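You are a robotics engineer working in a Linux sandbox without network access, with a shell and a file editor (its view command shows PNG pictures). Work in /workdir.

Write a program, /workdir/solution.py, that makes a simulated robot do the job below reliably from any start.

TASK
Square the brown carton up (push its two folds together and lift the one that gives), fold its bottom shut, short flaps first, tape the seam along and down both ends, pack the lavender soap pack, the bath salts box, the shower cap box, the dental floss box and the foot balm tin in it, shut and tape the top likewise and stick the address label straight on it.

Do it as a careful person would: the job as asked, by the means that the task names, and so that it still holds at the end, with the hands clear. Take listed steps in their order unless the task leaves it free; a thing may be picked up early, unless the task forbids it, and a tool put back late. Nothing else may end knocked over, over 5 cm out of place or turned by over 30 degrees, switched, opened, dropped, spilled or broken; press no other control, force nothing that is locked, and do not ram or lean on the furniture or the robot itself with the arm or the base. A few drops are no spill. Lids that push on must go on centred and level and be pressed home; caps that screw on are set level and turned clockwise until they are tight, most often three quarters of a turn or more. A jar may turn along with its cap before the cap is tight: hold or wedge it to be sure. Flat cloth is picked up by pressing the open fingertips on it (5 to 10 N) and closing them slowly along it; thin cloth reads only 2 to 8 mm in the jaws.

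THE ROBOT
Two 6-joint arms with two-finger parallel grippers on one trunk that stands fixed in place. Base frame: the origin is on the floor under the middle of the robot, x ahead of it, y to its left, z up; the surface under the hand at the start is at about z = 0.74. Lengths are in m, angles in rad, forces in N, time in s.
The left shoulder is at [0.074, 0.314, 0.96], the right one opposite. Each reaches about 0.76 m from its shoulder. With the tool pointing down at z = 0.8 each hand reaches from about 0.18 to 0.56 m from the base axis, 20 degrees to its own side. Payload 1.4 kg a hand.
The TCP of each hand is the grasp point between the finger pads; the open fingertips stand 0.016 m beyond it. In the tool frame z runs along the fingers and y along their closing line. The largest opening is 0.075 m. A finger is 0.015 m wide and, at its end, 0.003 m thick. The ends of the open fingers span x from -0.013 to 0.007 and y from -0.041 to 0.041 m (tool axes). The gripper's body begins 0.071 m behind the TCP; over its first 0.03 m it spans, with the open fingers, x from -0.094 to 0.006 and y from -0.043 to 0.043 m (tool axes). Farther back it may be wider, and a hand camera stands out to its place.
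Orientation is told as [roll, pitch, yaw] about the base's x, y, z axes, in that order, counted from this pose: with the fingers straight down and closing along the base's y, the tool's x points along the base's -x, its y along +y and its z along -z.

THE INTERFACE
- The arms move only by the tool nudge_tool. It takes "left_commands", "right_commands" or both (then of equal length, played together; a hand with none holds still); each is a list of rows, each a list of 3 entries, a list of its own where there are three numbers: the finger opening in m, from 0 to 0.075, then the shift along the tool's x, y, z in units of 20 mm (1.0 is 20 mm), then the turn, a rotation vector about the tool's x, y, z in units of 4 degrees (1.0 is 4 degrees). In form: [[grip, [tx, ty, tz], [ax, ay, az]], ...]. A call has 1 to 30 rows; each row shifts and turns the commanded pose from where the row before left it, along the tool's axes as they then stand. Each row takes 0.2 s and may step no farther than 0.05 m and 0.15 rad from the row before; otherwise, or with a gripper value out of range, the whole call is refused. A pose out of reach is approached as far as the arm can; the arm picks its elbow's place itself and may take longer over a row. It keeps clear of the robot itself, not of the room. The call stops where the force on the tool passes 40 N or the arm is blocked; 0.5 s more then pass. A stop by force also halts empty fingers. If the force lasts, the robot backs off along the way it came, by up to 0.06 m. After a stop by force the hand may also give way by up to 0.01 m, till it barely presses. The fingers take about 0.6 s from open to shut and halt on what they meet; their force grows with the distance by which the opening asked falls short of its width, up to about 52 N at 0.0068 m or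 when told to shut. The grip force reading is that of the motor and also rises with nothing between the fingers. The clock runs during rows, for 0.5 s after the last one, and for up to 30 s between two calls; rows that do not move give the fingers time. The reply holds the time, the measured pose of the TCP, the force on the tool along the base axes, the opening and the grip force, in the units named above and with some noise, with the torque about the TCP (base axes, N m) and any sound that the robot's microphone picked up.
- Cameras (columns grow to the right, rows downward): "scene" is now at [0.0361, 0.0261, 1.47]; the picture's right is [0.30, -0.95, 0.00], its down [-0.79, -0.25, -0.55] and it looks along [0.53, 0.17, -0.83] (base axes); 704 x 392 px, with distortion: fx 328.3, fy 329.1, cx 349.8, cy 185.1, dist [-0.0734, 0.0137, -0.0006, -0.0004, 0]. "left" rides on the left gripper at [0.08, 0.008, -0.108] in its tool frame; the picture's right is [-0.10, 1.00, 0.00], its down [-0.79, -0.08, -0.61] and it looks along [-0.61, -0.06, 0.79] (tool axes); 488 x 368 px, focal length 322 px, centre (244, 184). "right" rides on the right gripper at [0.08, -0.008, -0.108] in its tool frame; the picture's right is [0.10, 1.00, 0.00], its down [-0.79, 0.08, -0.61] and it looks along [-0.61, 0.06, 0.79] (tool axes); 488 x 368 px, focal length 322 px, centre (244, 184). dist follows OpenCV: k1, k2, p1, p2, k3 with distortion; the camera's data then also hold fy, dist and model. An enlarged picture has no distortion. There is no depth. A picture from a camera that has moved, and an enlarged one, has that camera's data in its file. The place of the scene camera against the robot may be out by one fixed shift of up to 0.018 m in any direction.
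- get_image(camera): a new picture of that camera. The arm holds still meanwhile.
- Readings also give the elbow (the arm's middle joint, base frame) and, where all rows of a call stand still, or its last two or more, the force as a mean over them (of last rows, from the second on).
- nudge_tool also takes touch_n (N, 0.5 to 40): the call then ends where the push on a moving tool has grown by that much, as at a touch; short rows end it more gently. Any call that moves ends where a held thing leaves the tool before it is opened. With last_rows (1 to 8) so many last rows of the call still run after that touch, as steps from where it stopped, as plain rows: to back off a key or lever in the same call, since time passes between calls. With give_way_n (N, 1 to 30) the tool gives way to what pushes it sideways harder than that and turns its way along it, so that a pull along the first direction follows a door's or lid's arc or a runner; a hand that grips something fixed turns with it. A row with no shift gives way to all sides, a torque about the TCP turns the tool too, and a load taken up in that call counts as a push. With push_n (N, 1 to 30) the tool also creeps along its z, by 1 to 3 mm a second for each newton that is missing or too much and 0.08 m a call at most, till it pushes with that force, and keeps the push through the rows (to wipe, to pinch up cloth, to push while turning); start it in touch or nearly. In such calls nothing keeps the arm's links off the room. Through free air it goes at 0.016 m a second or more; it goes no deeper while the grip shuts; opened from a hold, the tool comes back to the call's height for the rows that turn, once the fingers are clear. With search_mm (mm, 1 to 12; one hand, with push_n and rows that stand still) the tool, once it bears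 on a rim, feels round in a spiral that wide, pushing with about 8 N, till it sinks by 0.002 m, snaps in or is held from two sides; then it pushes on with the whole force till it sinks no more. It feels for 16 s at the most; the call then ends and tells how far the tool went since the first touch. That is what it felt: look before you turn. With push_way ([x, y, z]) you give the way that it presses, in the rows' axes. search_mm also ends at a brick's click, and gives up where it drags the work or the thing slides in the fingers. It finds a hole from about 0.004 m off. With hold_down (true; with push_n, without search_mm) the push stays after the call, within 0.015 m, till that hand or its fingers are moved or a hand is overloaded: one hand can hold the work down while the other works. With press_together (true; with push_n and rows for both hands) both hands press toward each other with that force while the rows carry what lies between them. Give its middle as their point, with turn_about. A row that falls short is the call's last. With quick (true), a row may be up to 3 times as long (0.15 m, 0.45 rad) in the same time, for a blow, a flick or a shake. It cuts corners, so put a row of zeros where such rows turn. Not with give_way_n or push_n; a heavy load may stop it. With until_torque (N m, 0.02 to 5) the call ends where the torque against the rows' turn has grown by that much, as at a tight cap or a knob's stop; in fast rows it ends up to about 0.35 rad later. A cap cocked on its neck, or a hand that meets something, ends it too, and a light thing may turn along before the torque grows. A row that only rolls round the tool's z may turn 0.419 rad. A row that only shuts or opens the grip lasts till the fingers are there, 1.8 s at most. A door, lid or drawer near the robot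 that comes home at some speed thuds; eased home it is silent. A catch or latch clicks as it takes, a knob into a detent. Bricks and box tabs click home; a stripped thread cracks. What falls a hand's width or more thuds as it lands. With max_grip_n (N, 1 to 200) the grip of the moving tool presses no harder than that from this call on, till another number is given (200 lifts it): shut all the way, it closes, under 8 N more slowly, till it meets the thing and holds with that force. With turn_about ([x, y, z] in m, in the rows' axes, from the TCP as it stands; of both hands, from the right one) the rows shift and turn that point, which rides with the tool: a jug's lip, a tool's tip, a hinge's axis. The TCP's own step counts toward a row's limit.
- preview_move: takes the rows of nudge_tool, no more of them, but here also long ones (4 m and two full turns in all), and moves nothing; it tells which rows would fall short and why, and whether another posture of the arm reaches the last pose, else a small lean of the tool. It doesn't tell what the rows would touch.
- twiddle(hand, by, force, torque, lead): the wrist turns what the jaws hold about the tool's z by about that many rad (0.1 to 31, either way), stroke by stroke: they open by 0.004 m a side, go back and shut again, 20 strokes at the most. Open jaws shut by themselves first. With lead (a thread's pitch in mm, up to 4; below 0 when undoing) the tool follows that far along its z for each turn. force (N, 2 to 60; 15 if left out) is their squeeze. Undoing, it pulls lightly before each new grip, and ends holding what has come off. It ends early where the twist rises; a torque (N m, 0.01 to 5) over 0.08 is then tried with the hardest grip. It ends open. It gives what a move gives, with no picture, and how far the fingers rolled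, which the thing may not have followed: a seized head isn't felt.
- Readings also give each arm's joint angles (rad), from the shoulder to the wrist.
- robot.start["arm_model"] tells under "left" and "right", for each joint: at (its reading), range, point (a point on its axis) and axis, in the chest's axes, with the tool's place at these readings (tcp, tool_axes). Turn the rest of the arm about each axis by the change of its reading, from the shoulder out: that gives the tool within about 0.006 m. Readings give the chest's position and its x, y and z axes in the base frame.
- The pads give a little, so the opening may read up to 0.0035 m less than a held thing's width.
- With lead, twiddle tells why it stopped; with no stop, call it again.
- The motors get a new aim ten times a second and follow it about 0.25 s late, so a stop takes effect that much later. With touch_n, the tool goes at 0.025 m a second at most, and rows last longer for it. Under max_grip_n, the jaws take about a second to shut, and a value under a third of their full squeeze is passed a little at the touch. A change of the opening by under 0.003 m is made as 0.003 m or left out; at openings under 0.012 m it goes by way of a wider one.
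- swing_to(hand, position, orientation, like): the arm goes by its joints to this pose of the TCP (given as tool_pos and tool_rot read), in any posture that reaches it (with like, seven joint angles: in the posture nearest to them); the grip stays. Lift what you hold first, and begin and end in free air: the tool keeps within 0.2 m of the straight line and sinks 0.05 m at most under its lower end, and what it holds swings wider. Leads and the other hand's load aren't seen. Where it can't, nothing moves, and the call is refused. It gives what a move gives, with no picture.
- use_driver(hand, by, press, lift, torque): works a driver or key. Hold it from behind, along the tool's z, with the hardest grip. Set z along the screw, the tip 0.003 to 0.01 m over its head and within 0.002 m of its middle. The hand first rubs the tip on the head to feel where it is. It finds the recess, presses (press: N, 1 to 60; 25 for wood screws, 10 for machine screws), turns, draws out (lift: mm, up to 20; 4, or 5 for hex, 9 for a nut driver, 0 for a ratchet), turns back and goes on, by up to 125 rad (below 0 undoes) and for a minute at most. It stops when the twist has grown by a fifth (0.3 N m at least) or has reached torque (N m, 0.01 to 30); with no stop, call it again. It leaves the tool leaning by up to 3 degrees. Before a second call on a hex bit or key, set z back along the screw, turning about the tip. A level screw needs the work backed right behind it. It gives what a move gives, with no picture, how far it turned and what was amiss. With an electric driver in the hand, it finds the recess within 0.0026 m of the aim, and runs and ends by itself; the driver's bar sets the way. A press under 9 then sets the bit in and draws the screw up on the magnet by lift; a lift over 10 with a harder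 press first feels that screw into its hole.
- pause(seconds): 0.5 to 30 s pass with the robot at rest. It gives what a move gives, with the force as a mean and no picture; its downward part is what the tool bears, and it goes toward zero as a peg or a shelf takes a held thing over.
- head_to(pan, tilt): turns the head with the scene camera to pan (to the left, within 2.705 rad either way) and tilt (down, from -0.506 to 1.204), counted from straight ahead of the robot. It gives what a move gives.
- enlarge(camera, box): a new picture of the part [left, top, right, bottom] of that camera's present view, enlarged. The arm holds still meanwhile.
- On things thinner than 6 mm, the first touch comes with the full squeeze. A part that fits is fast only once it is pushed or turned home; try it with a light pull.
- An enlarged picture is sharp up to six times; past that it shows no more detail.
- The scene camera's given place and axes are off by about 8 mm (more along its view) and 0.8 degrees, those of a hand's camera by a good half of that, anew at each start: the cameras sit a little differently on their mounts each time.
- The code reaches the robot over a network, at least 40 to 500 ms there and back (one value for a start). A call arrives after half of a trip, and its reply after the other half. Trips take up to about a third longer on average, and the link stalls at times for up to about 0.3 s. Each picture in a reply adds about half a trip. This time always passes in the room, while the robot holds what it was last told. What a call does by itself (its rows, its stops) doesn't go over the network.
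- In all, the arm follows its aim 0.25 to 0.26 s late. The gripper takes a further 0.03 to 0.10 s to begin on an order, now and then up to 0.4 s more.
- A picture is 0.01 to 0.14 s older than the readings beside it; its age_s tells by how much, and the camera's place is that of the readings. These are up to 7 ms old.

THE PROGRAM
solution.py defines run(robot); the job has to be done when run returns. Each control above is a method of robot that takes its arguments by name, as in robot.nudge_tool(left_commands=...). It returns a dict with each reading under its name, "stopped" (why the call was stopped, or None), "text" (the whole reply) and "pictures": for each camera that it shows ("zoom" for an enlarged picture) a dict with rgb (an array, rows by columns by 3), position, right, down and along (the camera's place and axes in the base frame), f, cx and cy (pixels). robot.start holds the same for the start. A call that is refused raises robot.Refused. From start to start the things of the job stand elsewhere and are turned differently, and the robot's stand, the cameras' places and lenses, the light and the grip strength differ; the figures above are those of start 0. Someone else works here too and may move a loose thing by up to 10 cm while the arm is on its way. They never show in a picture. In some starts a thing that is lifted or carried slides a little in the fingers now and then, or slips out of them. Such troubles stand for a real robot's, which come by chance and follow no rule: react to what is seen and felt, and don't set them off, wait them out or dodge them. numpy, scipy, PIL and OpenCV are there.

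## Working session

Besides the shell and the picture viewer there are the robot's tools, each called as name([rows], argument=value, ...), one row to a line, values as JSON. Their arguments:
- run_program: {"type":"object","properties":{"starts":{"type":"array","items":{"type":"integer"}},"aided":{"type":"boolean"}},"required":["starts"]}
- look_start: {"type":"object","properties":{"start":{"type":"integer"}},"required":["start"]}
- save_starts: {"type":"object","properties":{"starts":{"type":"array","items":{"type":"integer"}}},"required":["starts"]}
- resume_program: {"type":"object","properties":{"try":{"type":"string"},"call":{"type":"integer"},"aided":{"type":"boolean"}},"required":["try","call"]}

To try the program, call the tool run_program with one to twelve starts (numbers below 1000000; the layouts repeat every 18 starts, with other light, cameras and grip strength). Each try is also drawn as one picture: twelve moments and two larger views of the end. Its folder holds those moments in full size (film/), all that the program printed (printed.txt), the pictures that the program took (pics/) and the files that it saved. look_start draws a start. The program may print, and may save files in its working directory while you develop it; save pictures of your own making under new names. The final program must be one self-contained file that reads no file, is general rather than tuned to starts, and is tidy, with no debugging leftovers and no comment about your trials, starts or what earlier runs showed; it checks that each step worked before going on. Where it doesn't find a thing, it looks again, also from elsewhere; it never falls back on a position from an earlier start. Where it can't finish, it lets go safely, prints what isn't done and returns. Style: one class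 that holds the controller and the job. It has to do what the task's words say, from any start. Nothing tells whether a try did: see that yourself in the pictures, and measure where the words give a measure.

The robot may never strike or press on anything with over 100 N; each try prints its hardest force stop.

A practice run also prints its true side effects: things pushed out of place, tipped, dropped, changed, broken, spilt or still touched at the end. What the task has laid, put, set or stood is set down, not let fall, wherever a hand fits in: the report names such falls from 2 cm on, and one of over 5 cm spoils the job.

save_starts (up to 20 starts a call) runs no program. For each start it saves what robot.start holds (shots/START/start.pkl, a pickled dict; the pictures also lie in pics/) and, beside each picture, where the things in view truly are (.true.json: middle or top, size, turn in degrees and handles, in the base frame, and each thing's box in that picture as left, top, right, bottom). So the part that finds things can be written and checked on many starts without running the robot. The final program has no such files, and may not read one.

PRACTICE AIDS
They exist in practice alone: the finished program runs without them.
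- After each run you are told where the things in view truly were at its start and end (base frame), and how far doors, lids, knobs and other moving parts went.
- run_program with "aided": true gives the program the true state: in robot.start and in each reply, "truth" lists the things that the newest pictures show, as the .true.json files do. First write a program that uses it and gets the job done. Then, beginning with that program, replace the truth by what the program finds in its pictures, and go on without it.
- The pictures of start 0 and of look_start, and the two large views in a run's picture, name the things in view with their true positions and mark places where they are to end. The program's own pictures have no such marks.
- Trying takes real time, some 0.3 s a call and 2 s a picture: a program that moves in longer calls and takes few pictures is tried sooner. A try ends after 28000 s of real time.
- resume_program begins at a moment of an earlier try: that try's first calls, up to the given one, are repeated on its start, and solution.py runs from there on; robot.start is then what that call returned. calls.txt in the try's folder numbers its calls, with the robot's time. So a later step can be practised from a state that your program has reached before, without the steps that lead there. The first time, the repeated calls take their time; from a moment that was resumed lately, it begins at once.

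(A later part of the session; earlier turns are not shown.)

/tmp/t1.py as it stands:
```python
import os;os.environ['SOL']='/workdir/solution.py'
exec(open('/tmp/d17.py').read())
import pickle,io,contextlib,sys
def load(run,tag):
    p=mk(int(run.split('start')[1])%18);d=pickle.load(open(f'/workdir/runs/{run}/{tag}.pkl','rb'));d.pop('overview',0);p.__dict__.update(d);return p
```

```bash
cd /workdir && sed -n 1,330p src/a_head.py
```

```text
from contextlib import suppress
from functools import partial

import cv2
import numpy as np
from scipy.optimize import least_squares
from scipy.sparse.csgraph import dijkstra
from scipy.spatial.transform import Rotation

X, Y, Z = np.eye(3)
DEG = np.pi / 180
TABLE = 0.74
SIDE = {'left': 1, 'right': -1}
HANDS = tuple(SIDE)
OTHER = {'left': 'right', 'right': 'left'}
DOWN = np.diag([-1.0, 1.0, -1.0])

# Arm: link lengths, joint ranges, joint stiffness and the lead that overcomes each joint's friction.
UPPER_ARM, FOREARM, FOREARM_BEND = 0.264, np.hypot(0.245, 0.06), np.arctan2(0.06, 0.245)
WRIST_DROP, WRIST_TO_TCP = 0.074, np.array([0.044, 0.0, 0.1663])
Q_MIN = np.array([-2.583, -1.536, 0.035, -1.536, 0.035, -2.059])
Q_MAX = np.array([3.019, 2.059, 3.054, 1.536, 3.107, 2.059])
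STIFFNESS = np.array([80.0, 80.0, 80.0, 10.0, 10.0, 10.0])
FRICTION_LEAD = np.array([0.005, 0.012, 0.009, 0.010, 0.007, 0.006])
# How far each joint's turn takes the arm, as compared with the first one's.
SWEEPS = np.array([1, 1, 0.8, 0.5, 0.4, 0.3])
# How far the six joints and the camera's mount (place, turn) are likely to be from what is read.
ARM_ERRORS = np.array([0.016, 0.01, 0.016, 0.038, 0.02, 0.04] + [0.005] * 6)
POSTURE_ERRORS = np.array([0.014, 0.012, 0.016, 0.025, 0.025, 0.02])
TIP, OPEN = 0.016, 0.075

# Balls (x, y, z, radius) that fill the palm and one finger, in tool axes.
PALM = np.array([(-.044, 0, -.135, .033), (-.044, 0, -.105, .033), (-.075, 0, -.092, .02),
                 (.08, 0, -.114, .02), (.048, 0, -.116, .012), (.02, 0, -.116, .014)]
                + [(x, y, -.072, .015) for x in (-.009, -.032, -.056, -.079) for y in (-.029, .029)])
FINGER = np.array([(x, .011, -.054, .013) for x in (-.009, -.032, -.056, -.079)]
                  + [(-.007, .008, -.033, .01), (-.026, .008, -.033, .01), (-.045, .007, -.033, .009),
                     (-.005, .003, -.014, .007), (-.018, .003, -.014, .007), (-.031, .003, -.016, .007),
                     (-.003, .002, 0, .005), (-.015, .002, 0, .005), (-.003, .001, .012, .004)])
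# An arm's balls by their numbers: upper arm, forearm, wrist, palm, camera, rail and the two fingers.
LIMBS = np.split(np.arange(56), (4, 12, 16, 19, 22, 30, 43))
FINGERTIPS = np.r_[LIMBS[6][-6:], LIMBS[7][-6:]]


class Trouble(Exception):
    """A step of the job did not work."""


# Geometry. Nearly all of it also works on arrays of points, angles and poses.

def vec(*values):
    return np.stack(np.broadcast_arrays(*values), -1).astype(float)


def unit(v):
    return np.asarray(v, float) / np.linalg.norm(v, axis=-1, keepdims=True)


def from_rotvec(w):
    return Rotation.from_rotvec(np.reshape(w, (-1, 3))).as_matrix().reshape(np.shape(w) + (3,))


def rotvec(R):
    return Rotation.from_matrix(R.reshape(-1, 3, 3)).as_rotvec().reshape(R.shape[:-1])


def wrap(angle, period=360):
    return (angle + period / 2) % period - period / 2


def pose(p=(0, 0, 0), R=np.eye(3)):
    T = np.zeros(np.broadcast_shapes(np.shape(p)[:-1], R.shape[:-2]) + (4, 4))
    T[..., :3, :3], T[..., :3, 3], T[..., 3, 3] = R, p, 1
    return T


def moved(x, y, z):
    return pose(vec(x, y, z))


def spun(axis, degrees):
    return pose(R=from_rotvec(np.multiply.outer(degrees, axis) * DEG))


def flat_pose(x, y, yaw, z=TABLE):
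    return moved(x, y, z) @ spun(Z, yaw)


def place(T):
    return T[..., :3, 3]


def yaw_of(T):
    return np.arctan2(T[..., 1, 0], T[..., 0, 0]) / DEG


def inv(T):
    return np.linalg.inv(T)


def apply(T, points):
    points = np.asarray(points, float)
    return points @ np.swapaxes(T[..., :3, :3], -1, -2) + (place(T) if points.ndim == 1 else place(T)[..., None, :])


def raised(T, height):
    return moved(0, 0, height) @ T


def leaning(azimuth, tilt, spin=0):
    """A tool pose with the fingertips at the origin, leaning from straight down toward an azimuth."""
    return spun(Z, azimuth) @ spun(-Y, tilt) @ pose(R=DOWN) @ spun(-Z, spin) @ moved(0, 0, -TIP)


def between(start, end, share):
    share = np.asarray(share, float)[..., None]
    w = rotvec((inv(start) @ end)[..., :3, :3])
    return pose(place(start) + share * (place(end) - place(start)), start[..., :3, :3] @ from_rotvec(share * w))


def line(start, end, step=0.02, turn_step=0.1):
    """Poses along the straight way from start to end, without start."""
    change = inv(start) @ end
    count = np.ceil(max(np.linalg.norm(place(change)) / step, np.linalg.norm(rotvec(change[:3, :3])) / turn_step, 1))
    return between(start, end, np.arange(1, count + 1) / count)


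def joined(*ways):
    """One way (..., poses, 4, 4) out of several, one after the other."""
    ways = [way[None] if way.ndim == 2 else way for way in ways]
    front = np.broadcast_shapes(*(way.shape[:-3] for way in ways))
    return np.concatenate([np.broadcast_to(way, front + way.shape[-3:]) for way in ways], -3)


def chain(hand, q):
    """Points on the joint axes, the axes, the TCP and the tool axes for joint angles (..., 6)."""
    side, q = SIDE[hand], np.asarray(q, float)
    q0, q1, q2, q3, q4, q5 = (q[..., i, None] for i in range(6))
    out = np.cos(q0) * X - side * np.sin(q0) * Y
    across = np.cross(Z, out)

    def risen(angle):
        return np.sin(angle) * out + np.cos(angle) * Z

    base = vec(0.06, 0.3 * side, 0.96) + 0 * out
    shoulder = base + 0.02 * out
    elbow = shoulder + UPPER_ARM * risen(q1)
    knuckle = elbow + FOREARM * risen(q1 + q2 - FOREARM_BEND)
    up, ahead = risen(q1 + q2 + q3 - np.pi), risen(q1 + q2 + q3 - np.pi / 2)
    wrist = knuckle - WRIST_DROP * up
    yaw, roll = side * (q4 - np.pi / 2), side * q5
    back = np.cos(yaw) * up - np.sin(yaw) * across
    beside = np.cos(yaw) * across + np.sin(yaw) * up
    R = np.stack([-np.cos(roll) * ahead - np.sin(roll) * beside,
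                  np.cos(roll) * beside - np.sin(roll) * ahead, -back], -1)
    points = np.stack([base, shoulder, elbow, knuckle, wrist, wrist], -2)
    axes = np.stack([-side * Z + 0 * out, across, across, across, side * ahead, side * back], -2)
    return points, axes, wrist + R @ WRIST_TO_TCP, R


def forward(hand, q):
    return pose(*chain(hand, q)[2:])


def inverse(hand, T):
    """Joint angles for tool poses (..., 4, 4) and their least margin to a limit (below 0: out of reach)."""
    side, R = SIDE[hand], T[..., :3, :3]
    d = T[..., :3, 3] - R @ WRIST_TO_TCP - vec(0.06, 0.3 * side, 0.96)
    azimuth = np.arctan2(d[..., 1], d[..., 0])
    out = np.cos(azimuth)[..., None] * X + np.sin(azimuth)[..., None] * Y
    across = np.cross(Z, out)
    back = -R[..., 2]
    pitch = np.arctan2((back * out).sum(-1), back[..., 2])
    yaw = -np.arcsin(np.clip((back * across).sum(-1), -1, 1))
    roll = np.arctan2(-(R[..., 0] * across).sum(-1), (R[..., 1] * across).sum(-1))
    r = np.hypot(d[..., 0], d[..., 1]) - 0.02 + WRIST_DROP * np.sin(pitch)
    z = d[..., 2] + WRIST_DROP * np.cos(pitch)
    cosine = (r * r + z * z - UPPER_ARM ** 2 - FOREARM ** 2) / (2 * UPPER_ARM * FOREARM)
    bend = np.arccos(np.clip(cosine, -1, 1))
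    q1 = np.arctan2(r, z) - np.arctan2(FOREARM * np.sin(bend), UPPER_ARM + FOREARM * np.cos(bend))
    q2 = bend + FOREARM_BEND
    wrist = wrap(pitch - q1 - q2 + np.pi, 2 * np.pi)
    q = np.stack([-side * azimuth, q1, q2, wrist, np.pi / 2 + side * yaw, side * roll], -1)
    margin = np.minimum(np.minimum(q - Q_MIN, Q_MAX - q).min(-1), bend - 0.25)
    return q, margin - np.maximum(np.abs(cosine) - 1, 0)


def bend_for(hand, q, push):
    """How far the joints give under a push: a force, then its place on the tool, then a moment."""
    if push is None:
        return 0
    points, axes, tcp, R = chain(hand, q)
    size = push.shape[-1]
    at = tcp + (R @ (Z * TIP if size == 3 else push[..., 3:6])[..., None])[..., 0]
    torques = (np.cross(axes, at[..., None, :] - points) * push[..., None, :3]).sum(-1)
    return (torques + ((axes * push[..., None, 6:]).sum(-1) if size == 9 else 0)) / STIFFNESS


def hand_balls(opening):
    finger = FINGER + vec(0, opening / 2, 0, 0)
    return np.vstack([PALM, finger, finger * vec(1, -1, 1, 1)])


def arm_balls(hand, q, opening, extra=None):
    """Centres (..., n, 3) and radii of the balls that fill an arm and what it holds."""
    points, axes, tcp, R = chain(hand, q)
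    shoulder, elbow, knuckle, wrist = (points[..., i, :] for i in range(1, 5))
    along = unit(knuckle - elbow)
    above = np.cos(FOREARM_BEND) * np.cross(along, axes[..., 2, :]) + np.sin(FOREARM_BEND) * along
    root, ahead = elbow + 0.06 * above, axes[..., 4, :] * SIDE[hand]
    balls = [(shoulder + (elbow - shoulder) * t, .045) for t in (.3, .55, .8, 1)]
    balls += [(elbow + (knuckle - elbow) * t + 0.01 * above, r) for t, r in ((.22, .052), (.44, .044))]
    balls += [(root + (knuckle - root) * t, r)
              for t, r in ((.1, .048), (.3, .043), (.5, .04), (.7, .037), (.85, .037), (1, .042))]
    balls += [(wrist + .062 * ahead, .042), (wrist + .05 * ahead + .04 * unit(knuckle - wrist), .04),
              (wrist, .036), (wrist + .03 * ahead, .036)]
    local = np.vstack([hand_balls(opening)] + ([] if extra is None else [extra]))
    centres = tcp[..., None, :] + local[:, :3] @ np.swapaxes(R, -1, -2)
    return (np.concatenate([np.stack([c for c, _ in balls], -2), centres], -2),
            np.r_[[r for _, r in balls], local[:, 3]])


def ball_gap(centres, radii, others, sizes):
    a, b = centres.astype(np.float32), np.swapaxes(others, -1, -2).astype(np.float32)
    gaps = a @ (-2 * b)
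    gaps += np.einsum('...i,...i', a, a)[..., None]
    gaps += np.einsum('...ij,...ij->...j', b, b)[..., None, :] + 1e-6
    np.sqrt(gaps, out=gaps)
    gaps -= (radii[:, None] + sizes).astype(np.float32)
    return gaps.reshape(gaps.shape[:-2] + (len(radii) * len(sizes),)).min(-1)


def commanded_gap(left, left_push, right, right_push):
    """The least gap between the arms as they are commanded in order to push. The robot refuses to let it close."""
    balls = []
    for hand, poses, push in (('left', left, left_push), ('right', right, right_push)):
        q = inverse(hand, poses)[0]
        balls += arm_balls(hand, q + bend_for(hand, q, push), 0.03)
    return ball_gap(*balls).min(-1)


def block(low, high, T=np.eye(4)):
    """An obstacle: the pose of its middle and its half sizes."""
    low, high = vec(*low), vec(*high)
    return T @ pose((low + high) / 2), (high - low) / 2


def block_distance(obstacle, points):
    T, half = (np.asarray(part, np.float32) for part in obstacle)
    turn = np.swapaxes(T[..., :3, :3], -1, -2)
    local = turn @ np.swapaxes(np.asarray(points, np.float32), -1, -2) - turn @ T[..., :3, 3:]
    x, y, z = (np.abs(local[..., i, :]) - half[i] for i in range(3))
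    outside = np.sqrt(np.maximum(x, 0) ** 2 + np.maximum(y, 0) ** 2 + np.maximum(z, 0) ** 2)
    return outside + np.minimum(np.maximum(np.maximum(x, y), z), 0)


CORNERS = np.array([(x, y, z) for x in (-1, 1) for y in (-1, 1) for z in (-1, 1)], float)
# The robot's own trunk: the plate that bears the arms, and the head's mast.
PLATE, MAST = block((-0.2, -0.41, 0.855), (0.15, 0.41, 0.895)), block((-0.1, -0.05, 0.89), (0.05, 0.05, 1.55))
# The robot refuses any command that takes these balls round a hand or a wrist into these parts of its trunk.
HAND_GUARDS = np.array([(-0.025, 0, -0.05, 0.094), (0.086, 0, -0.117, 0.045)])
GUARDED = ([(block((-0.2, -0.418, 0.792), (0.151, 0.418, 0.852)), HAND_GUARDS),
            (PLATE, np.array([(*-WRIST_TO_TCP, 0.045)]))]
           + [(block((0.015, y - 0.045, 0.85), (0.105, y + 0.045, 0.963)), HAND_GUARDS) for y in (-0.3, 0.3)])

# Carton: inner length and width, card thickness, and for long and short flaps the hinge's distance from the middle.
# Its frame lies in its middle: x along the long walls, z toward the end that is worked on.
# The shear is the angle between the front wall and the left one: 2 degrees when flat, 90 when square.
LENGTH, WIDTH, CARD, FLAP = 0.22, 0.15, 0.0035, 0.076
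HINGE, SLOT, FLAT = (0.0503, 0.0461), 0.003, 2.0
OVERBEND, SLIDING, PINCH_PRESS, PINCH_GRIP = 135.0, 8.0, 23.0, 15
TOUCH, FOLD_FORCE, FOLD_OPENING, GRIP_DEPTH = 0.057, 3.7, 0.062, 0.027
FOLDING_RANGES = [(52, 65), (12, 32)] * 2
FRONT, RIGHT, BACK, LEFT = range(4)
UPPER, LOWER = range(2)


def wall_frame(shear, wall):
    """The middle of a wall's inner face: x along the wall, y inward."""
    if wall % 2:
        return spun(Z, 90 * wall - 90) @ moved(LENGTH / 2, 0, 0) @ spun(Z, shear)
    return spun(Z, 90 * wall) @ pose(-WIDTH / 2 * vec(np.cos(shear * DEG), np.sin(shear * DEG), 0))


def flap_frame(shear, wall, angle, end=UPPER):
    """The middle of a flap's hinge: x along it, z toward the flap's edge. The angle counts inward."""
    return wall_frame(shear, wall) @ spun(Y, 180 * end) @ moved(0, -CARD / 2, HINGE[wall % 2]) @ spun(-X, angle)


def carton_panels(shear, flaps=np.zeros((2, 4))):
    """The four walls, the upper flaps and the lower flaps as blocks."""
    halves = [LENGTH / 2, WIDTH / 2] * 2
    walls = [block((-half - 0.001, -CARD, -HINGE[i % 2]), (half + 0.001, 0, HINGE[i % 2]), wall_frame(shear, i))
             for i, half in enumerate(halves)]
    return walls + [block((SLOT - half, -CARD / 2, 0), (half - SLOT, CARD / 2, FLAP),
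                          flap_frame(shear, i, flaps[end][i], end))
                    for end in (UPPER, LOWER) for i, half in enumerate(halves)]


def standing(x, y, yaw, tilt=90.0, lift=0.0):
    """The carton's frame when it stands on its lower flaps, or, while flat, leans at a tilt from the table."""
    height = (HINGE[0] + FLAP) * np.sin(tilt * DEG) + (CARD + WIDTH / 2 * np.sin(FLAT * DEG)) * np.cos(tilt * DEG)
    return flat_pose(x, y, yaw, TABLE + height + lift) @ spun(X, 90 - tilt)


def lying(x, y, yaw):
    return standing(x, y, yaw, 0.0)


def carton_points(carton, shear):
    """Points spread over the walls and the straight flaps."""
    grid = vec(np.linspace(-0.5, 0.25, 4)[:, None], 0, np.linspace(-0.126, 0.126, 7)).reshape(-1, 3)
    return np.concatenate([apply(carton @ wall_frame(shear, wall), grid * ((LENGTH, WIDTH)[wall % 2], 0, 1))
                           for wall in range(4)], -2)


def corners_of(blocks):
    return np.concatenate([apply(T, CORNERS * half) for T, half in blocks], -2)


def rim_of(T, half):
    """Points on the edges of a block."""
    steps = np.linspace(-1, 1, 5)
    grid = vec(steps[:, None, None], steps[:, None], steps).reshape(-1, 3)
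    return apply(T, grid[(np.abs(grid) == 1).sum(1) > 1] * half)


def seam_of(carton):
    """The middle of the upper seam: x along it, toward the end that lies away from the robot and to its right."""
    return carton @ moved(0, 0, HINGE[0] + CARD / 2) @ spun(Z, 180 * (carton[..., 0, 0] < carton[..., 1, 0]))
```

```bash
cd /workdir && sed -n 330,520p src/a_head.py
```

```text
    return carton @ moved(0, 0, HINGE[0] + CARD / 2) @ spun(Z, 180 * (carton[..., 0, 0] < carton[..., 1, 0]))


def contact(side, opening):
    """The fingertip that bears on the flat carton in a pinch, in tool axes."""
    return vec(0.003, -np.sign(side) * opening / 2, TIP)


def short_hinge(carton, hand):
    """The frame of the upright short flap on a hand's side."""
    return carton @ spun(Z, 180 * (carton[..., 1, 0] * SIDE[hand] < 0)) @ flap_frame(90.0, RIGHT, 0.0)


def folder(carton, hand, angle, first_tilt, last_tilt, gap=0.0):
    """The short flap on a hand's side at an angle, and the tool with both fingertips on its back."""
    hinge = short_hinge(carton, hand)
    tilt = first_tilt + (last_tilt - first_tilt) * np.clip((angle - 85) / 60, 0, 1)
    point = place(spun(-X, angle) @ moved(0, -0.008 - gap, TOUCH))
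    return hinge @ spun(-X, angle), hinge @ pose(point) @ leaning(90, tilt) @ moved(0.003, 0, 0.006)


def glide(keys, counts):
    """Values that go straight from each key (a list of numbers) to the next, in so many steps."""
    keys = [vec(*key) for key in keys]
    keys = [key[None] if key.ndim == 1 else key for key in keys]
    keys = np.broadcast_arrays(*keys)
    parts = [a + (b - a) * np.arange(1, n + 1)[:, None] / n for a, b, n in zip(keys, keys[1:], counts) if n]
    return np.moveaxis(np.concatenate(parts, -2), -1, 0)


def rest_after(peak):
    """The angle that a flap keeps after it was bent to a peak."""
    return 0.68 * peak - 9.5


def flap_grip(along, depth, side, skew):
    """The tool in a flap's frame, with the fingertips so deep over its edge. side's sign puts the camera."""
    return moved(along, 0, FLAP - depth) @ leaning(90 + 90 * np.sign(side), skew)


def off_flap(skew, distance=0.05):
    """The shift that takes a tool, which leans along a flap, straight off its edge."""
    return moved(-distance * np.sin(skew * DEG), 0, -distance * np.cos(skew * DEG))


# How far the hand may lean along a flap before its body meets the flap's edge.
SKEWS = (-26, 63)
# The grips by which the carton can be dragged: a hand, a long wall, and the place, side and skew on its flap.
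DRAGGERS = [(hand, wall) for hand in HANDS for wall in (FRONT, BACK)]
DRAG_GRIPS = vec(*np.meshgrid(np.linspace(-0.08, 0.08, 7), (-1, 1), np.linspace(*SKEWS, 8))).reshape(-1, 3)


def placed(T, blocks):
    return [(T @ B, half) for B, half in blocks]


# Tape gun, lying on its side: x along the handle toward the head, z up from the table.
ROLL, ROLL_RADIUS = vec(0.036, 0.008, 0.031), 0.054
ROLLER, ROLLER_RADIUS = vec(0.1415, -0.0505, 0.031), 0.012
HANDLE_Y, HANDLE_WIDTH, TAPE_WIDTH = -0.0178, 0.022, 0.048
GUN_BLOCKS = [block((-.1535, -.029, 0), (-.03, -.007, .047)), block((-.018, -.046, 0), (.09, .062, .058)),
              block((.09, -.0625, 0), (.1535, -.015, .058))]
GUN_BALLS = np.array([(x, HANDLE_Y, .029, .02) for x in (-.138, -.11, -.08, -.05)]
                     + [(.036 + .04 * np.cos(a), .008 + .04 * np.sin(a), z, .018)
                        for a in np.arange(10) * np.pi / 5 for z in (.014, .044)]
                     + [(x, y, z, .014) for x, y in ((.1415, -.0505), (.11, -.036)) for z in (.012, .031, .048)])
# To tape with the gun, the hand takes it with the camera over the roll.
TAPING = moved(-0.036, HANDLE_Y, 0.007) @ leaning(0, 15, 180)
CARRYING_RANGES = [(-0.09, -0.055), (10, 45)]

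# The roller's distance from the carton's middle on an end wall, the tape's length down it, the pitch that cuts.
ROLLED, TAIL, LAST_TAIL, CUTTING = LENGTH / 2 + CARD + ROLLER_RADIUS, 0.05, 0.057, 66.0
# Pitches of the gun and the place where the left hand changes its hold; then the left hand's two holds.
TAPING_RANGES = [(85, 105), (65, 100), (-0.01, 0.05), (60, 90), (22, 38), (22, 38),
                 (-0.08, -0.04), (20, 48), (-0.082, 0.04), (-110, 30), (20, 55), (40, 220)]
ALONG_WALL, ALONG_TOP, GENTLY = 6.0, 8.0, 2.6
TRIMS = vec(0.04, 0.018, 0.04)
SHUTTING, HOLD_DOWN, HOLD_OPENING, LEAST_CREASE = 17.0, 13.0, 0.04, 33
# Where a lower long flap is gripped at its end; the ranges of a grip on a free edge and of the tipped carton's place.
CORNER_GRIP = 0.089
TIPPING_RANGES = [(-0.08, 0.08), (-1, 1), SKEWS, (0.3, 0.55), (-0.28, 0.15), (-120, 120)]


def pressing(surface, x, y, *lean):
    """The half open tool with its lower fingertip on a level surface."""
    T = leaning(*lean)
    return surface @ moved(x, y, 0.001 + HOLD_OPENING / 2 * np.abs(T[..., 2, 1])) @ T


def edgewise(T):
    """How much a pressing finger is like a blade. That digs into card and takes it along when it leaves."""
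    return np.maximum(np.abs(T[..., 2, 1]) - 0.57, 0)


def lifted(T, times=1):
    """A tool pose drawn back along the fingers and upward."""
    return raised(T @ moved(0, 0, -0.018 * times), 0.012 * times)


def around(grasp):
    """The poses from which a hand comes to a grasp, and to which it lifts what it has taken."""
    return joined(lifted(grasp, HOVER), raised(grasp, vec(0, 0.04, 0.08)))


def carrying(along, tilt):
    """A grasp for moving the gun on the table, with the camera over the handle."""
    return moved(along, HANDLE_Y, 0.007) @ leaning(0, tilt)


def corner_grip(wall, end, height, tilt):
    """The tool at one end of a long flap, reaching in through the slot between the flaps."""
    return flap_frame(90.0, wall, 0.0) @ flap_grip(end * CORNER_GRIP, height, end, 180 - tilt)


def roller_push(seam, along, upward):
    force = np.multiply(seam[..., :3, 0], along[..., None]) + upward[..., None] * Z
    return np.concatenate(np.broadcast_arrays(force, apply(inv(TAPING), ROLLER)), -1)


def counter_push(seam, along, down):
    """The push of the hand that holds the carton down while the roller pushes it along."""
    return -0.5 * seam[..., :3, 0] * along[..., None] - down * Z


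def gun_at(seam, x, z, pitch):
    """The gun with its roller's axis at x, z in the seam's plane and its head pitched down."""
    return seam @ moved(x, 0, z) @ spun(Y, pitch) @ spun(X, 90) @ pose(-ROLLER)


# The goods with their sizes, and the two rows in which they are packed: each thing's place along the carton.
GOODS = {'lavender soap pack': vec(0.075, 0.05, 0.028), 'bath salts box': vec(0.07, 0.045, 0.038),
         'shower cap box': vec(0.062, 0.045, 0.022), 'dental floss box': vec(0.05, 0.045, 0.02),
         'foot balm tin': vec(0.051, 0.051, 0.025)}
ROWS = [{'lavender soap pack': 0.048, 'bath salts box': -0.05},
        {'shower cap box': 0.066, 'dental floss box': -0.072, 'foot balm tin': -0.006}]
ROW = 0.037
# Place and tilt of the grasp; turn, lean and pitch of the thing as it is set down; where the way into the carton begins.
PACKING_RANGES = [(-0.6, 0.6), (-20, 42), (-8, 8), (0, 18), (-10, 10), (-0.07, 0.07), (-0.05, 0.02), (-35, 5), (-1, 1)]
GOODS_GRIP, HOVER = 12, 2.7
GOODS_PLACES = [(0.25, 0.55), (0, 0.6), (-180, 180)]


def box_of(size):
    return block(size * (-0.5, -0.5, 0), size * (0.5, 0.5, 1))


def balls_of(grasp, size=None):
    """Balls, in tool axes, that fill the gun or a thing of a size."""
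    balls = GUN_BALLS if size is None else vec(vec(-0.2, 0.2) * size[0], 0, size[2] / 2, 0.03)
    return np.column_stack([apply(inv(grasp), balls[:, :3]), balls[:, 3]])


def floor_of(carton):
    """The middle of the upright carton's floor: x along it, y away from the left shoulder."""
    away = ((place(carton) - vec(0.06, 0.3, 0)) * carton[..., :3, 1]).sum(-1)
    return carton @ moved(0, 0, CARD / 2 - HINGE[1]) @ spun(Z, 180 * (away < 0))


def goods_grasp(size, along, tilt):
    return moved(along * (size[0] - 0.05), 0, min(size[2] - 0.014, 0.024)) @ leaning(0, tilt) @ moved(0.002, 0, 0)


def turned_grasp(size, turn, along, tilt, step=180):
    """A grasp on one of the goods, turned about it in steps, or freely if it is round."""
    return spun(Z, turn if size[0] == size[1] else step * np.round(turn / step)) @ goods_grasp(size, along, tilt)


def way_in(carton, size, spot, shares, spin, lean, pitch, start_x, start_y, start_lean, flip):
    """The poses of one of the goods on its way from above the flaps (share 1) to its place (share 0)."""
    turn = spun(Z, spin) @ spun(X, lean + start_lean * shares) @ spun(Y, pitch) @ spun(Z, 180 * (flip > 0))
    lift = (np.abs(turn[..., 2, :2]) * size[:2] / 2).sum(-1) + 0.185 * shares
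    return floor_of(carton) @ moved(spot + start_x * shares, ROW + start_y * shares, lift) @ turn


# Address label: x along it, away from the end that sticks out of the feeder; how deep the fingers take that end.
LABEL, LABEL_DEPTH, FEEDER_TOP = vec(0.114, 0.076), 0.014, 0.075
FEEDER = [block((-0.034, -0.06, 0), (0.085, 0.06, FEEDER_TOP)), block((-0.057, -0.038, 0.07), (0, 0.038, FEEDER_TOP))]
# The hand's azimuth and side, the label's pitch as it is taken and as it is laid, and its turn on the carton.
LABELLING_RANGES = [(-80, 80), (-1, 1), (3, 30), (15, 50), (-1, 1)]


def label_place(carton, turn, azimuth):
    """Where the label goes: along the seam and mostly on the flap on the hand's side."""
    return seam_of(carton) @ spun(Z, 180 * (turn > 0)) @ moved(0, -0.028 * np.sign(azimuth), 0)


def label_grip(azimuth, side, pitch, back=0.0, height=0.0):
    """The tool at the label's free end, in the label's frame, with that end bent up by a pitch."""
    sine = np.sin(azimuth * DEG)
    tip = moved(-0.01 * np.abs(sine), -0.022 * sine, 0) @ leaning(azimuth, 90, 90 * np.sign(side)) @ moved(0.003, 0, 0)
    return moved(LABEL_DEPTH - LABEL[0] / 2 - back, 0, height) @ spun(Y, pitch) @ tip
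```

```bash
cd /workdir && ls runs/131_start115 runs/131_start115/film && cat lg.sh && W=190 X='^seen\|^\[ \|^!ripple' ./lg.sh 131_start115 | grep -n "" | sed -n 1,140p
```

```text
runs/131_start115:
calls.txt
film
film.png
log.txt
pics
printed.txt
s1.pkl
s2.pkl
s3.pkl
s4.pkl
s5.pkl
s6.pkl
solution.py

runs/131_start115/film:
00_0s.png
01_29s.png
02_66s.png
03_102s.png
04_160s.png
05_257s.png
06_373s.png
07_543s.png
08_746s.png
09_876s.png
10_1031s.png
11_1206s.png
#!/bin/bash
# lg.sh RUN[_startN] [from-step [to-step]] : log
f=$(ls -d /workdir/runs/$1* | head -1)/log.txt; sed -n "/^# ${2:-1} /,/^# ${3:-99} /p" $f | sed 's/0, 0, 0, 0\]/]/; s/ front \[.*//; s/, /,/g; s/  */ /g' | grep -v '^$' | grep -v "${X:-^flap\|^seen}" | cut -c1-${W:-200}
1:# 1 laying the tape gun ready t=80 cpu=8
2:!park [ 0.336 -0.418 26.218 -0.064 20.511] [54]
3:!carry [-0.062 20.001] [18]
4:found gun r [422,-407,-7] [-11,1,0] 38
5:found gun s [341,-412,25] [-6,4,-1] 7
6:# 2 squaring the carton up t=103 cpu=9
7:found carton s [416,-36,-92] [-7,0,0] 9
8:!survey [416,-34,746] [-92,2] [0,0,0,0,] [99]
9:!pinch [-10] [1,30,54,61]
10:!pinch [-9] [1,30,54,61]
11:!glance right [-1,0,-1] [0,0,0,-1] [11,97]
12:pinch l[-443,252,193]F[0,-1,0]w74.9 r[71,-4,102]F[-1,17,-4]w70.0 C[425,38,746]y-93t2 
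13:roll l[-443,252,193]F[0,-1,0]w74.9 r[69,31,77]F[0,17,-1]w70.0 BBF=-52.9 C[426,37,746]y-93t2 
14:!survey [416,-36,746] [-94,2] [0,0,0,-1,] [94]
15:up l[-439,252,204]F[0,-1,0]w74.9 r[392,254,142]F[0,0,0]w74.9 BBF=-25.1 C[427,38,742]y-94t0 
16:!plan [-40,77,404,-31,372,78] [1,1] [6,34,10,-129,41,82,-49,-7,16,-10] [14]
17:flap l[-439,252,204]F[0,-1,0]w74.9 r[117,47,73]F[1,3,2]w2.8 BBF=-48.8 C[429,37,753]y-94t4 
18:bent l[-439,252,204]F[0,-1,0]w74.9 r[118,40,70]F[0,3,-2]w2.8 BBF=-83 C[417,37,746]y-94t2 
19:!survey [400,-30,832] [-129,2] [0,0,-47,0,] [98,79]
20:tilt l[9,-12,159]F[0,0,2]w45.1 r[114,35,78]F[0,-1,-1]w2.4 BBF=-43.5 C[452,27,830]y-130t43 LW=3.1 RW=3.1 
21:!grip right [-39,0,35] [-1,4]
22:flap l[2,-6,100]F[0,0,-1]w2.4 r[114,35,78]F[0,0,0]w2.4 BBF=-44 C[452,28,829]y-130t43 LW=3.6 RW=3.6 
23:138 l[139,-68,96]F[-2,-3,-1]w2.8 r[-12,58,98]F[4,3,1]w2.4 BBF=-29.8 C[316,133,873]y177t78 LW=135 RW=135 
24:96 l[83,-95,105]F[2,-3,5]w2.4 r[31,80,101]F[-1,0,2]w2.4 BBF=-21.2 C[392,158,867]y165t87 FBF=-10.5 LW=95.1 RW=95.1 
25:!survey [371,83,866] [164,93] [0,-1,-35,1,] [99]
26:!survey [371,83,866] [164,93] [0,-1,-36,1,] [99]
27:# 3 folding the short flaps of the bottom t=213 cpu=17
28:!here [57.653 30.544 52. 20.322] [-269]
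29:!there [ 0.372 0.051 97.898 54.475 23.399 58.557 22.388] [11]
30:!drag 25 [8,8] left 0 [ 0. 1. 24.86] [354,22,136] [372,51,98] [0]
31:!glance left [0,-1,-2] [] [7,97]
32:flap l[3,-78,99]F[0,0,-1]w2.4 r[-19,517,133]F[0,0,-1]w39.5 BBF=-36.5 C[395,158,866]y165t90 
33:MOVED brown carton [3,-1,-6,0,-2] grip:808 leave_flap:1896 drag:1955
34:!survey [354,27,866] [137,89] [1,-1,-36,1,] [99]
35:!survey [354,27,866] [137,89] [1,-1,-37,1,] [99]
36:!here [55.855 15.159 52. 15.367] [-133]
37:!there [ 0.354 0.027 98.776 55.21 21.958 57.252 22.487] [12]
38:!drag 1 [8] left 0 [ 0. 1. 24.86] [354,27,99] [0]
39:!glance left [0,-3,0] [0,0,1,1] [7,89]
40:flap l[-1,-77,97]F[0,0,0]w2.4 r[-224,400,133]F[0,0,-2]w39.5 BBF=-36.6 C[414,81,866]y138t90 
41:!survey [356,29,866] [100,88] [2,0,-37,1,] [98]
42:!survey [356,28,866] [100,88] [1,0,-37,1,] [98]
43:!here [61.54 22.93 60.308 21.83 ] [12]
44:!survey [355,28,866] [100,88] [0,-1,-36,1,] [97]
45:MOVED brown carton [0,4,-1,1,0] sweep:1724 fold_short_flaps:1734
46:[27,28] l[90,2,93]F[4,0,2]w61.6 r[-89,1,92]F[-4,0,2]w61.6 BBF=-36.6 C[439,41,866]y101t90 LBF=25.6 RBF=26.5 
47:[56,57] l[69,2,75]F[3,0,3]w61.6 r[-69,1,74]F[-3,0,3]w61.6 BBF=-36.6 C[439,41,866]y101t90 LBF=57.5 RBF=60.6 
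48:[89,90] l[53,2,50]F[-2,0,2]w61.6 r[-53,1,48]F[0,0,3]w61.6 BBF=-36.6 C[439,41,866]y101t90 LBF=93.1 
49:[116,118] l[54,1,21]F[-1,0,3]w61.6 r[-55,1,19]F[1,0,3]w61.6 BBF=-36.6 C[439,41,866]y101t90 LBF=120.6 RBF=118.2 
50:[147,149] l[75,3,-4]F[-3,0,0]w61.6 r[-76,3,-5]F[2,0,1]w61.6 C[439,41,866]y101t90 LBF=150.8 RBF=147.6 
51:held l[75,3,-4]F[-3,0,0]w61.6 r[-76,3,-5]F[2,0,1]w61.6 C[439,41,866]y101t90 LBF=151 RBF=147.8 
52:!survey [357,31,866] [102,88] [3,93,-38,93,] [98]
53:!survey [357,31,866] [102,88] [2,93,-38,93,] [98]
54:# 4 folding the front flap of the bottom t=325 cpu=43
55:!here [-0.642 0.171 48.494 79.895] [6]
56:!glance right [0,-2,0] [-1,0,0,0] [10,84]
57:flap l[403,26,133]F[0,0,-1]w61.6 r[-92,-75,96]F[0,0,0]w2.4 BBF=-36.6 C[439,41,867]y101t90 
58:flap l[403,26,133]F[0,0,0]w61.6 r[-92,-28,55]F[0,0,7]w2.4 BBF=-36.6 C[438,41,866]y102t90 FBF=79.4 
59:peak l[403,26,133]F[0,0,0]w61.6 r[-92,-28,55]F[0,0,7]w2.4 BBF=-36.6 C[438,41,866]y102t90 FBF=79.4 
60:!survey [355,31,866] [102,87] [45,93,-37,92,] [98]
61:!survey [355,31,866] [102,87] [46,93,-37,92,] [97]
62:# 5 folding the back flap of the bottom t=357 cpu=46
63:!here [-0.824 -0.694 67.47 74.03 ] [0]
64:!there [ 0.41 -0.022 100.629 -0.818 -0.928 76. 81.116] [6]
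65:!drag 1 [8] left 0 [ 0. 1. -0.57] [410,-22,101] [0]
66:!glance left [0,-2,-2] [-1,0,0,0] [17,81]
67:flap l[-2,-42,85]F[0,0,0]w2.4 r[-420,194,135]F[0,0,1]w23.4 BBF=-36.7 C[440,41,867]y102t90 FBF=45.4 
68:MOVED brown carton [3,0,-6,-1,-2] grip:808 leave_flap:1896 drag:1955
69:!survey [415,-21,866] [100,87] [45,88,-38,92,] [97]
70:!survey [415,-21,866] [101,87] [46,88,-38,92,] [97]
71:!here [-0.621 -0.672 76. 80.633] [6]
72:!glance left [0,-2,0] [0,0,2,0] [14,97]
73:flap l[91,107,88]F[-1,0,0]w2.8 r[-362,236,136]F[0,0,2]w23.4 BBF=-38.9 C[496,-14,867]y100t90 FBF=45.3 
74:flap l[92,31,55]F[0,0,7]w2.8 r[-362,236,136]F[0,0,2]w23.4 BBF=81.4 C[497,-12,866]y101t90 FBF=45.3 
75:peak l[92,31,55]F[0,0,7]w2.8 r[-362,236,136]F[0,0,2]w23.4 BBF=81.4 C[497,-12,866]y101t90 FBF=45.3 
76:!survey [414,-22,866] [101,87] [46,88,44,92,] [97]
77:!survey [414,-22,866] [101,87] [47,88,44,92,] [97]
78:# 6 taping the bottom t=427 cpu=63
79:!here [ 86.557 76.129 0.05 90. 27.64 25.814 -0.052 20. -0.082 11.662 42.025 136.738] [-59]
80:!there [ 0.431 -0.185 124.978 94.661 98.926 0.006 86.436 35.62 29.08 -0.064 43.363 -0.081 -55.645 54.353 147.604] [9]
81:!drag 1 [4] right 0 [ -0.08 1. -26. ] [431,-185,125] [0]
82:!glance right [-1,-1,1] [] [3,96]
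83:flap l[465,77,136]F[0,0,2]w23.8 r[-85,-42,83]F[0,0,0]w2.4 BBF=46.3 C[498,-12,867]y101t90 FBF=46.7 
84:MOVED brown carton [-3,-1,-4,0,-1] grip:808 leave_flap:1896 drag:1955
85:!survey [427,-184,866] [123,87] [46,88,44,92,] [100]
86:!survey [427,-184,866] [123,87] [46,88,44,92,] [100]
87:!here [ 92.512 89.933 0.046 90. 32.123 27.229 -0.071 31.73 -0.082 -58.455 42.415 175.622] [5]
88:!canturn [6]
89:found gun r [344,-415,25] [-3,1,-1] 24
90:!glance left [1,-3,0] [-2,0,0,0] [15,100]
91:!survey [428,-182,866] [123,87] [90,88,90,91,] [102]
92:shut l[81,4,50]F[2,0,17]w34.7 r[-163,233,-41]F[0,-1,-2]w22.0 C[499,-146,866]y123t90 
93:!open [(16967,5),(3940,0)]
94:MOVED brown carton [4,4,0,1,0] roll:2279 run_tape:2450 tape:2408
95:?said the left forearm leant on something,up to 15 N roll:2279 roll_down:2353 run_tape:2451
96:?said the left forearm leant on something,up to 13 N roll:2279 roll_down:2353 run_tape:2451
97:?said the left forearm leant on something,up to 12 N roll:2279 roll_down:2353 run_tape:2451
98:?said the left forearm leant on something,up to 13 N roll:2279 roll_down:2353 run_tape:2451
99:?said the left forearm leant on something,up to 13 N roll:2279 roll_down:2353 run_tape:2451
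100:?said the left forearm leant on something,up to 12 N roll:2279 roll_down:2353 run_tape:2451
101:?said the left forearm leant on something,up to 10 N roll:2279 roll_down:2353 run_tape:2451
102:?said the left forearm leant on something,up to 12 N roll:2279 roll_down:2353 run_tape:2451
103:?said the left forearm leant on something,up to 14 N roll:2279 roll_down:2353 run_tape:2451
104:?said the left forearm leant on something,up to 13 N roll:2279 roll_down:2353 run_tape:2451
105:?said the left forearm leant on something,up to 10 N roll:2279 roll_down:2353 run_tape:2451
106:?said the left forearm leant on something,up to 13 N roll:2279 roll_down:2353 run_tape:2451
107:?said the left forearm leant on something,up to 10 N roll:2279 roll_down:2353 run_tape:2451
108:?said the left forearm leant on something,up to 13 N roll:2279 roll_down:2353 run_tape:2451
109:?said the left forearm leant on something,up to 13 N roll:2279 roll_down:2353 run_tape:2451
110:?said the left forearm leant on something,up to 13 N roll:2279 roll_down:2353 run_tape:2451
111:?said the left forearm leant on something,up to 13 N roll:2279 lift_gun:2465 tape:2410
112:?said the left forearm leant on something,up to 13 N roll:2279 lift_gun:2465 tape:2410
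113:?said right hand out of reach,approached as far as the arm can: row 1 (row 1: the arm would meet the other arm; sho roll:2279 lift_gun:2466 tape:2410
114:?said the left forearm leant on something,up to 12 N roll:2279 lift_gun:2466 tape:2410
115:?said right hand out of reach,approached as far as the arm can: row 1 (row 1: the arm would meet the other arm; sho roll:2279 lift_gun:2466 tape:2410
116:?said the left forearm leant on something,up to 12 N roll:2279 lift_gun:2466 tape:2410
117:?said right hand out of reach,approached as far as the arm can: row 1 (row 1: the arm would meet the other arm; sho lift_gun:2467 tape:2410
118:?said the left forearm leant on something,up to 12 N lift_gun:2467 tape:2410
119:? step 6 the tape gun does not get round the corner tape:2408 run_tape:2451 roll_down:2354
120:!cmdgap [-1,279,-8] grip 808
121:?said the left forearm leant on something,up to 12 N grip:808 release:2169 let_go:2748
122:MOVED brown carton [7,-4,0,-3,0] grip:808 release:2169 let_go:2748
123:!cmdgap [22,-63,-8] let_go 2751
124:?said the left forearm leant on something,up to 10 N let_go:2751
125:!cmdgap [363,-63,79] travel 979
126:?said the left forearm leant on something,up to 4 N travel:979 lay:2175 let_go:2747
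127:~ [0,0,1,-3,-4,5]~~ [0,0,1,-3,-4,5]!survey [436,-181,866] [120,87] [90,88,90,91,] [95]
128:!survey [436,-181,866] [120,87] [90,88,90,91,] [95]
129:~ [-1,0,0,0,-3,-1]found gun r [321,-313,-29] [37,-3,-90] 30
130:!park [ 0.367 -0.514 -130. -0.062 10. ] [-63]
131:!carry [-0.062 10. ] [-78]
132:? step 6 there is no free way for the right arm tape:2394 move_gun:2195 take:2145 travel:970
133:~ [0,0,-1,3,0,0]!survey [440,-179,866] [120,87] [90,88,90,91,] [95]
134:!survey [440,-179,866] [120,87] [90,88,90,91,] [95]
135:~ [-1,-2,-1,-1,7,0]~~ [-1,-1,-1,-1,7,0]~ [1,0,-1,-1,-10,1]?desync right [3,2,-9,-6,-67,3]
136:~ [-1,-1,-1,0,-10,0]?desync right [-3,-15,-7,2,-67,-2]
137:~ [0,0,-1,0,-9,0]~~ [0,0,-1,0,-9,0]found gun r [284,-363,100] [23,-91,2] 56
138:!park [ 0.449 -0.516 -130. -0.062 10. ] [-63]
139:!carry [-0.062 10. ] [-78]
140:? step 6 the right hand cannot reach that far tape:2394 move_gun:2195 take:2145 travel:962
```

```bash
cd /workdir && grep -n "forearm" runs/131_start115/calls.txt | head -3 | cut -c1-600; sed -n 1,3p runs/131_start115/calls.txt | cut -c1-400; cat /tmp/t2.py; cat src/x_dev.py
```

```text
1 2.3 s nudge_tool
2 3.1 s swing_to
3 5.1 s nudge_tool
import sys
_N={};exec(open('/tmp/t1.py').read(),_N);load=_N['load']
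_G=load('125_start102','s6').taping_rate.__func__.__globals__
globals().update({k:v for k,v in _G.items() if not k.startswith('_') and k not in('load','print','sys')})
    # dev helpers
    def truth(s,name):
        for t in s.state.get('truth',[]):
            if t['name']==name: return t
    def dfound(s,name,p):
        t=s.truth({'carton':'brown carton','gun':'blue tape gun','label':'address label'}.get(name,name));F=s.things[name];e=''
        if t:
            G=flat_pose(*t['centre'][:2],t['yaw']);G=G@moved(.075,0,0) if name=='carton' else G@spun(Z,90) if name=='label' else G
            e=r1(place(F)[:2]-place(G)[:2])+[round(wrap(yaw_of(F)-yaw_of(G),180 if name in GOODS else 360))]
        print('found',name.split()[0],(p['hand'] or 's')[0],r1(F[:2,3])+[round(yaw_of(F))],e,round(s.misfit*1e3))
    def dstep(s,n,name):
        if n<getattr(s,'dfirst',0): return True
        if n>LAST: raise Stop()
        s.dfirst=n;s.dn=0
        if n: s.dsave('s%d'%n)
        print('\n#',n,name,'t=%d'%s.state['clock'],'cpu=%d'%time.process_time())
    def dtrouble(s,t):
        import traceback
        print('? step',s.dfirst,str(t)[:150],*[f'{f.name}:{f.lineno}' for f in traceback.extract_tb(t.__traceback__)[1:]][:4]);s.dn+=1
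        if s.overview is not None: s.scene_picture()
        if s.dn>=TRIES: raise Stop()
    def angles(s):
        out=[]
        for t in s.state.get('truth',[]):
            if 'now' in t and abs(t['now'])>=3 and abs(t['now']-90)>=3 and 'back wall' not in t['name']: out.append(''.join(w[0] for w in t['name'].split()[2:]).upper()+'=%g'%t['now'])
            if t['name']=='brown carton': out.append(f"C{r1(t['centre'])}y{t['yaw']:g}t{t['tilt']}".replace(' ',''))
        return ' '.join(sorted(out))
    def dsave(s,tag):
        d={k:v for k,v in s.__dict__.items() if k not in('robot','state')}
        d['overview']={k:(v if k in('f','cx','cy','pose','given','hand') else np.zeros((392,704,0))) for k,v in d['overview'].items()}
        s.state.update(s.robot.pause(seconds=.5));d['_clock']=s.state['clock']
        pickle.dump(d,open(tag+'.pkl','wb'))
    def dcheck(s):
        (c,r),(d,t)=[arm_balls(h,inverse(h,s.command[h])[0],s.opening[h]) for h in HANDS]
        g=ball_gap(c,r,d,t)
        m=min(inverse(h,s.command[h])[1] for h in HANDS)
        p=min((block_distance(o,a[4:])-b[4:]).min() for o in s.room['robot'] for a,b in((c,r),(d,t)))
        f=sys._getframe()
        while f.f_back and f.f_code.co_name in('dcheck','play','move','follow'):f=f.f_back
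        if g<.012 or m<.012 or p<.008: print('!cmdgap',r1([g,m,p]),f.f_code.co_name,f.f_lineno)
    def dwatch(s):
        W=s.__dict__.setdefault('dw',{});f=sys._getframe(2);names=[]
        while f and f.f_code.co_name not in('work','go','run'):
            if f.f_code.co_name not in('play','move','follow','<lambda>'): names.append(f'{f.f_code.co_name}:{f.f_lineno}')
            f=f.f_back
        who=' '.join(names[:3]);[print('?said',l[:110],who) for l in s.state['text'].split('\n') if l and not l.startswith(('clock','left_','right_','left joints','right joints','chest','head pan','heard','truth','(','stops so far')) and not s.state['stopped']];mine=[c[0] for c in s.carried.values() if c]
        for t in s.state.get('truth',[]):
            n=t['name']
            if 'centre' not in t or 'now' in t or 'inside' in n or 'plug' in n: continue
            v=np.r_[np.array(t['centre'])*1e3,t.get('yaw',0),t.get('tilt',0)];d=v-W.setdefault(n,v);d[3]=wrap(d[3])
            if np.abs(d).max()>3:
                W[n]=v
                busy=any(w.split(':')[0] in('tip_over','carry','drag','slide_flat','square_up') for w in names[:2]) and not who.startswith('travel')
                if any(m in n for m in mine) or busy and ('carton' in n or n in s.packed): continue
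                print('MOVED',n,r1(d,1),who)
    def dheld(s,name):
        t,c=s.truth(name),s.truth('brown carton')
        if t and c:
            mine=s.tool('left')@inv(s.carried['left'][1])@moved(0,0,s.sizes[name][2]/2);front=s.carton@wall_frame(90.,0)@moved(0,-CARD/2,0)
            print('!held err',r1((np.array(t['centre'])-c['centre']-place(mine)+place(front))@floor_of(s.carton)[:3,:3]))
    def dload(s):
        import base64
        s.load=dict.fromkeys(HANDS);s.stands=[];s.bearing=0;s.sizes=dict(GOODS);s.trims={h:np.zeros(6) for h in HANDS};s.__dict__.update(pickle.loads(base64.b64decode(STATE)))
        if 'gun_home' in s.__dict__: s.homes={'gun':s.gun_home}
    def rollrep(s,S):
        L=s.tool('right')@inv(TAPING);g,c=s.truth('blue tape gun'),s.truth('brown carton');e=[]
        if g and c and g.get('handles'):
            a,b=unit(L[:3,:3]@vec(-.093,-.0174,0)),unit(np.array(g['handles'][0])-g['centre']);R=from_rotvec(np.cross(a,b))@L[:3,:3]
            P=np.array(g['centre'])+R@(ROLLER-vec(0,0,.029));C=s.carton.copy();C=pose(R=spun(Z,wrap(c['yaw']-yaw_of(C),180))[:3,:3]@C[:3,:3])
            C[:3,3]=np.array(c['centre'])-place(C@wall_frame(90.,0)@moved(0,-CARD/2,0));St=C@inv(s.carton)@S
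            e=['T',*r1(apply(inv(St),P)),'a',*r1((St[:3,:3].T@R[:,2])[[0,2]]/DEG,1),'g',*r1(np.cross(a,b)@L[:3,:3]/DEG,1)[1:]]
        print('[',*r1(s.roller(S)),'t',*r1(s.rolling[7:]),*e,s.state.get('text','').partition('heard:')[2].split('\n')[0],end=']')
    def rep(s,t,w=.22,P=None,C=None):
        C=s.carton if C is None else C
        if w: s.scene_picture(place(C) if P is None else P,w)
        print(t,*[f"{h[0]}{r1(apply(inv(C),s.tip(h)))}F{r1(s.force(h)@C[:3,:3],1)}w{s.state[h+'_grip_width']*1e3:.1f}".replace(' ','') for h in HANDS],s.angles(),s.state['stopped'][:60] if s.state.get('stopped') else '')

import pickle,json,time,sys,builtins
LOG=[]
def print(*a,end='\n',**k):
    t=' '.join(map(str,a))+end;LOG.append(t)
    if QUIET<2 or t.lstrip()[:1] in '?NT': builtins.print(t,end='')
QUIET=0
LAST,TRIES=99,4
class Stop(Exception): pass
def go(robot):
    s=resume(robot) if 'STATE' in globals() else Packer(robot)
    try: s.work()
    except Stop: pass
    finally: open('log.txt','w').write(''.join(LOG))
    return s
np.set_printoptions(precision=4,suppress=True,linewidth=170)
def r1(a,k=1e3): return [int(round(float(x)*k)) for x in np.ravel(a)]
def resume(robot):
    s=Packer.__new__(Packer);s.robot=robot;s.state=dict(robot.start);s.random=np.random.default_rng(0);s.dload();return s
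```

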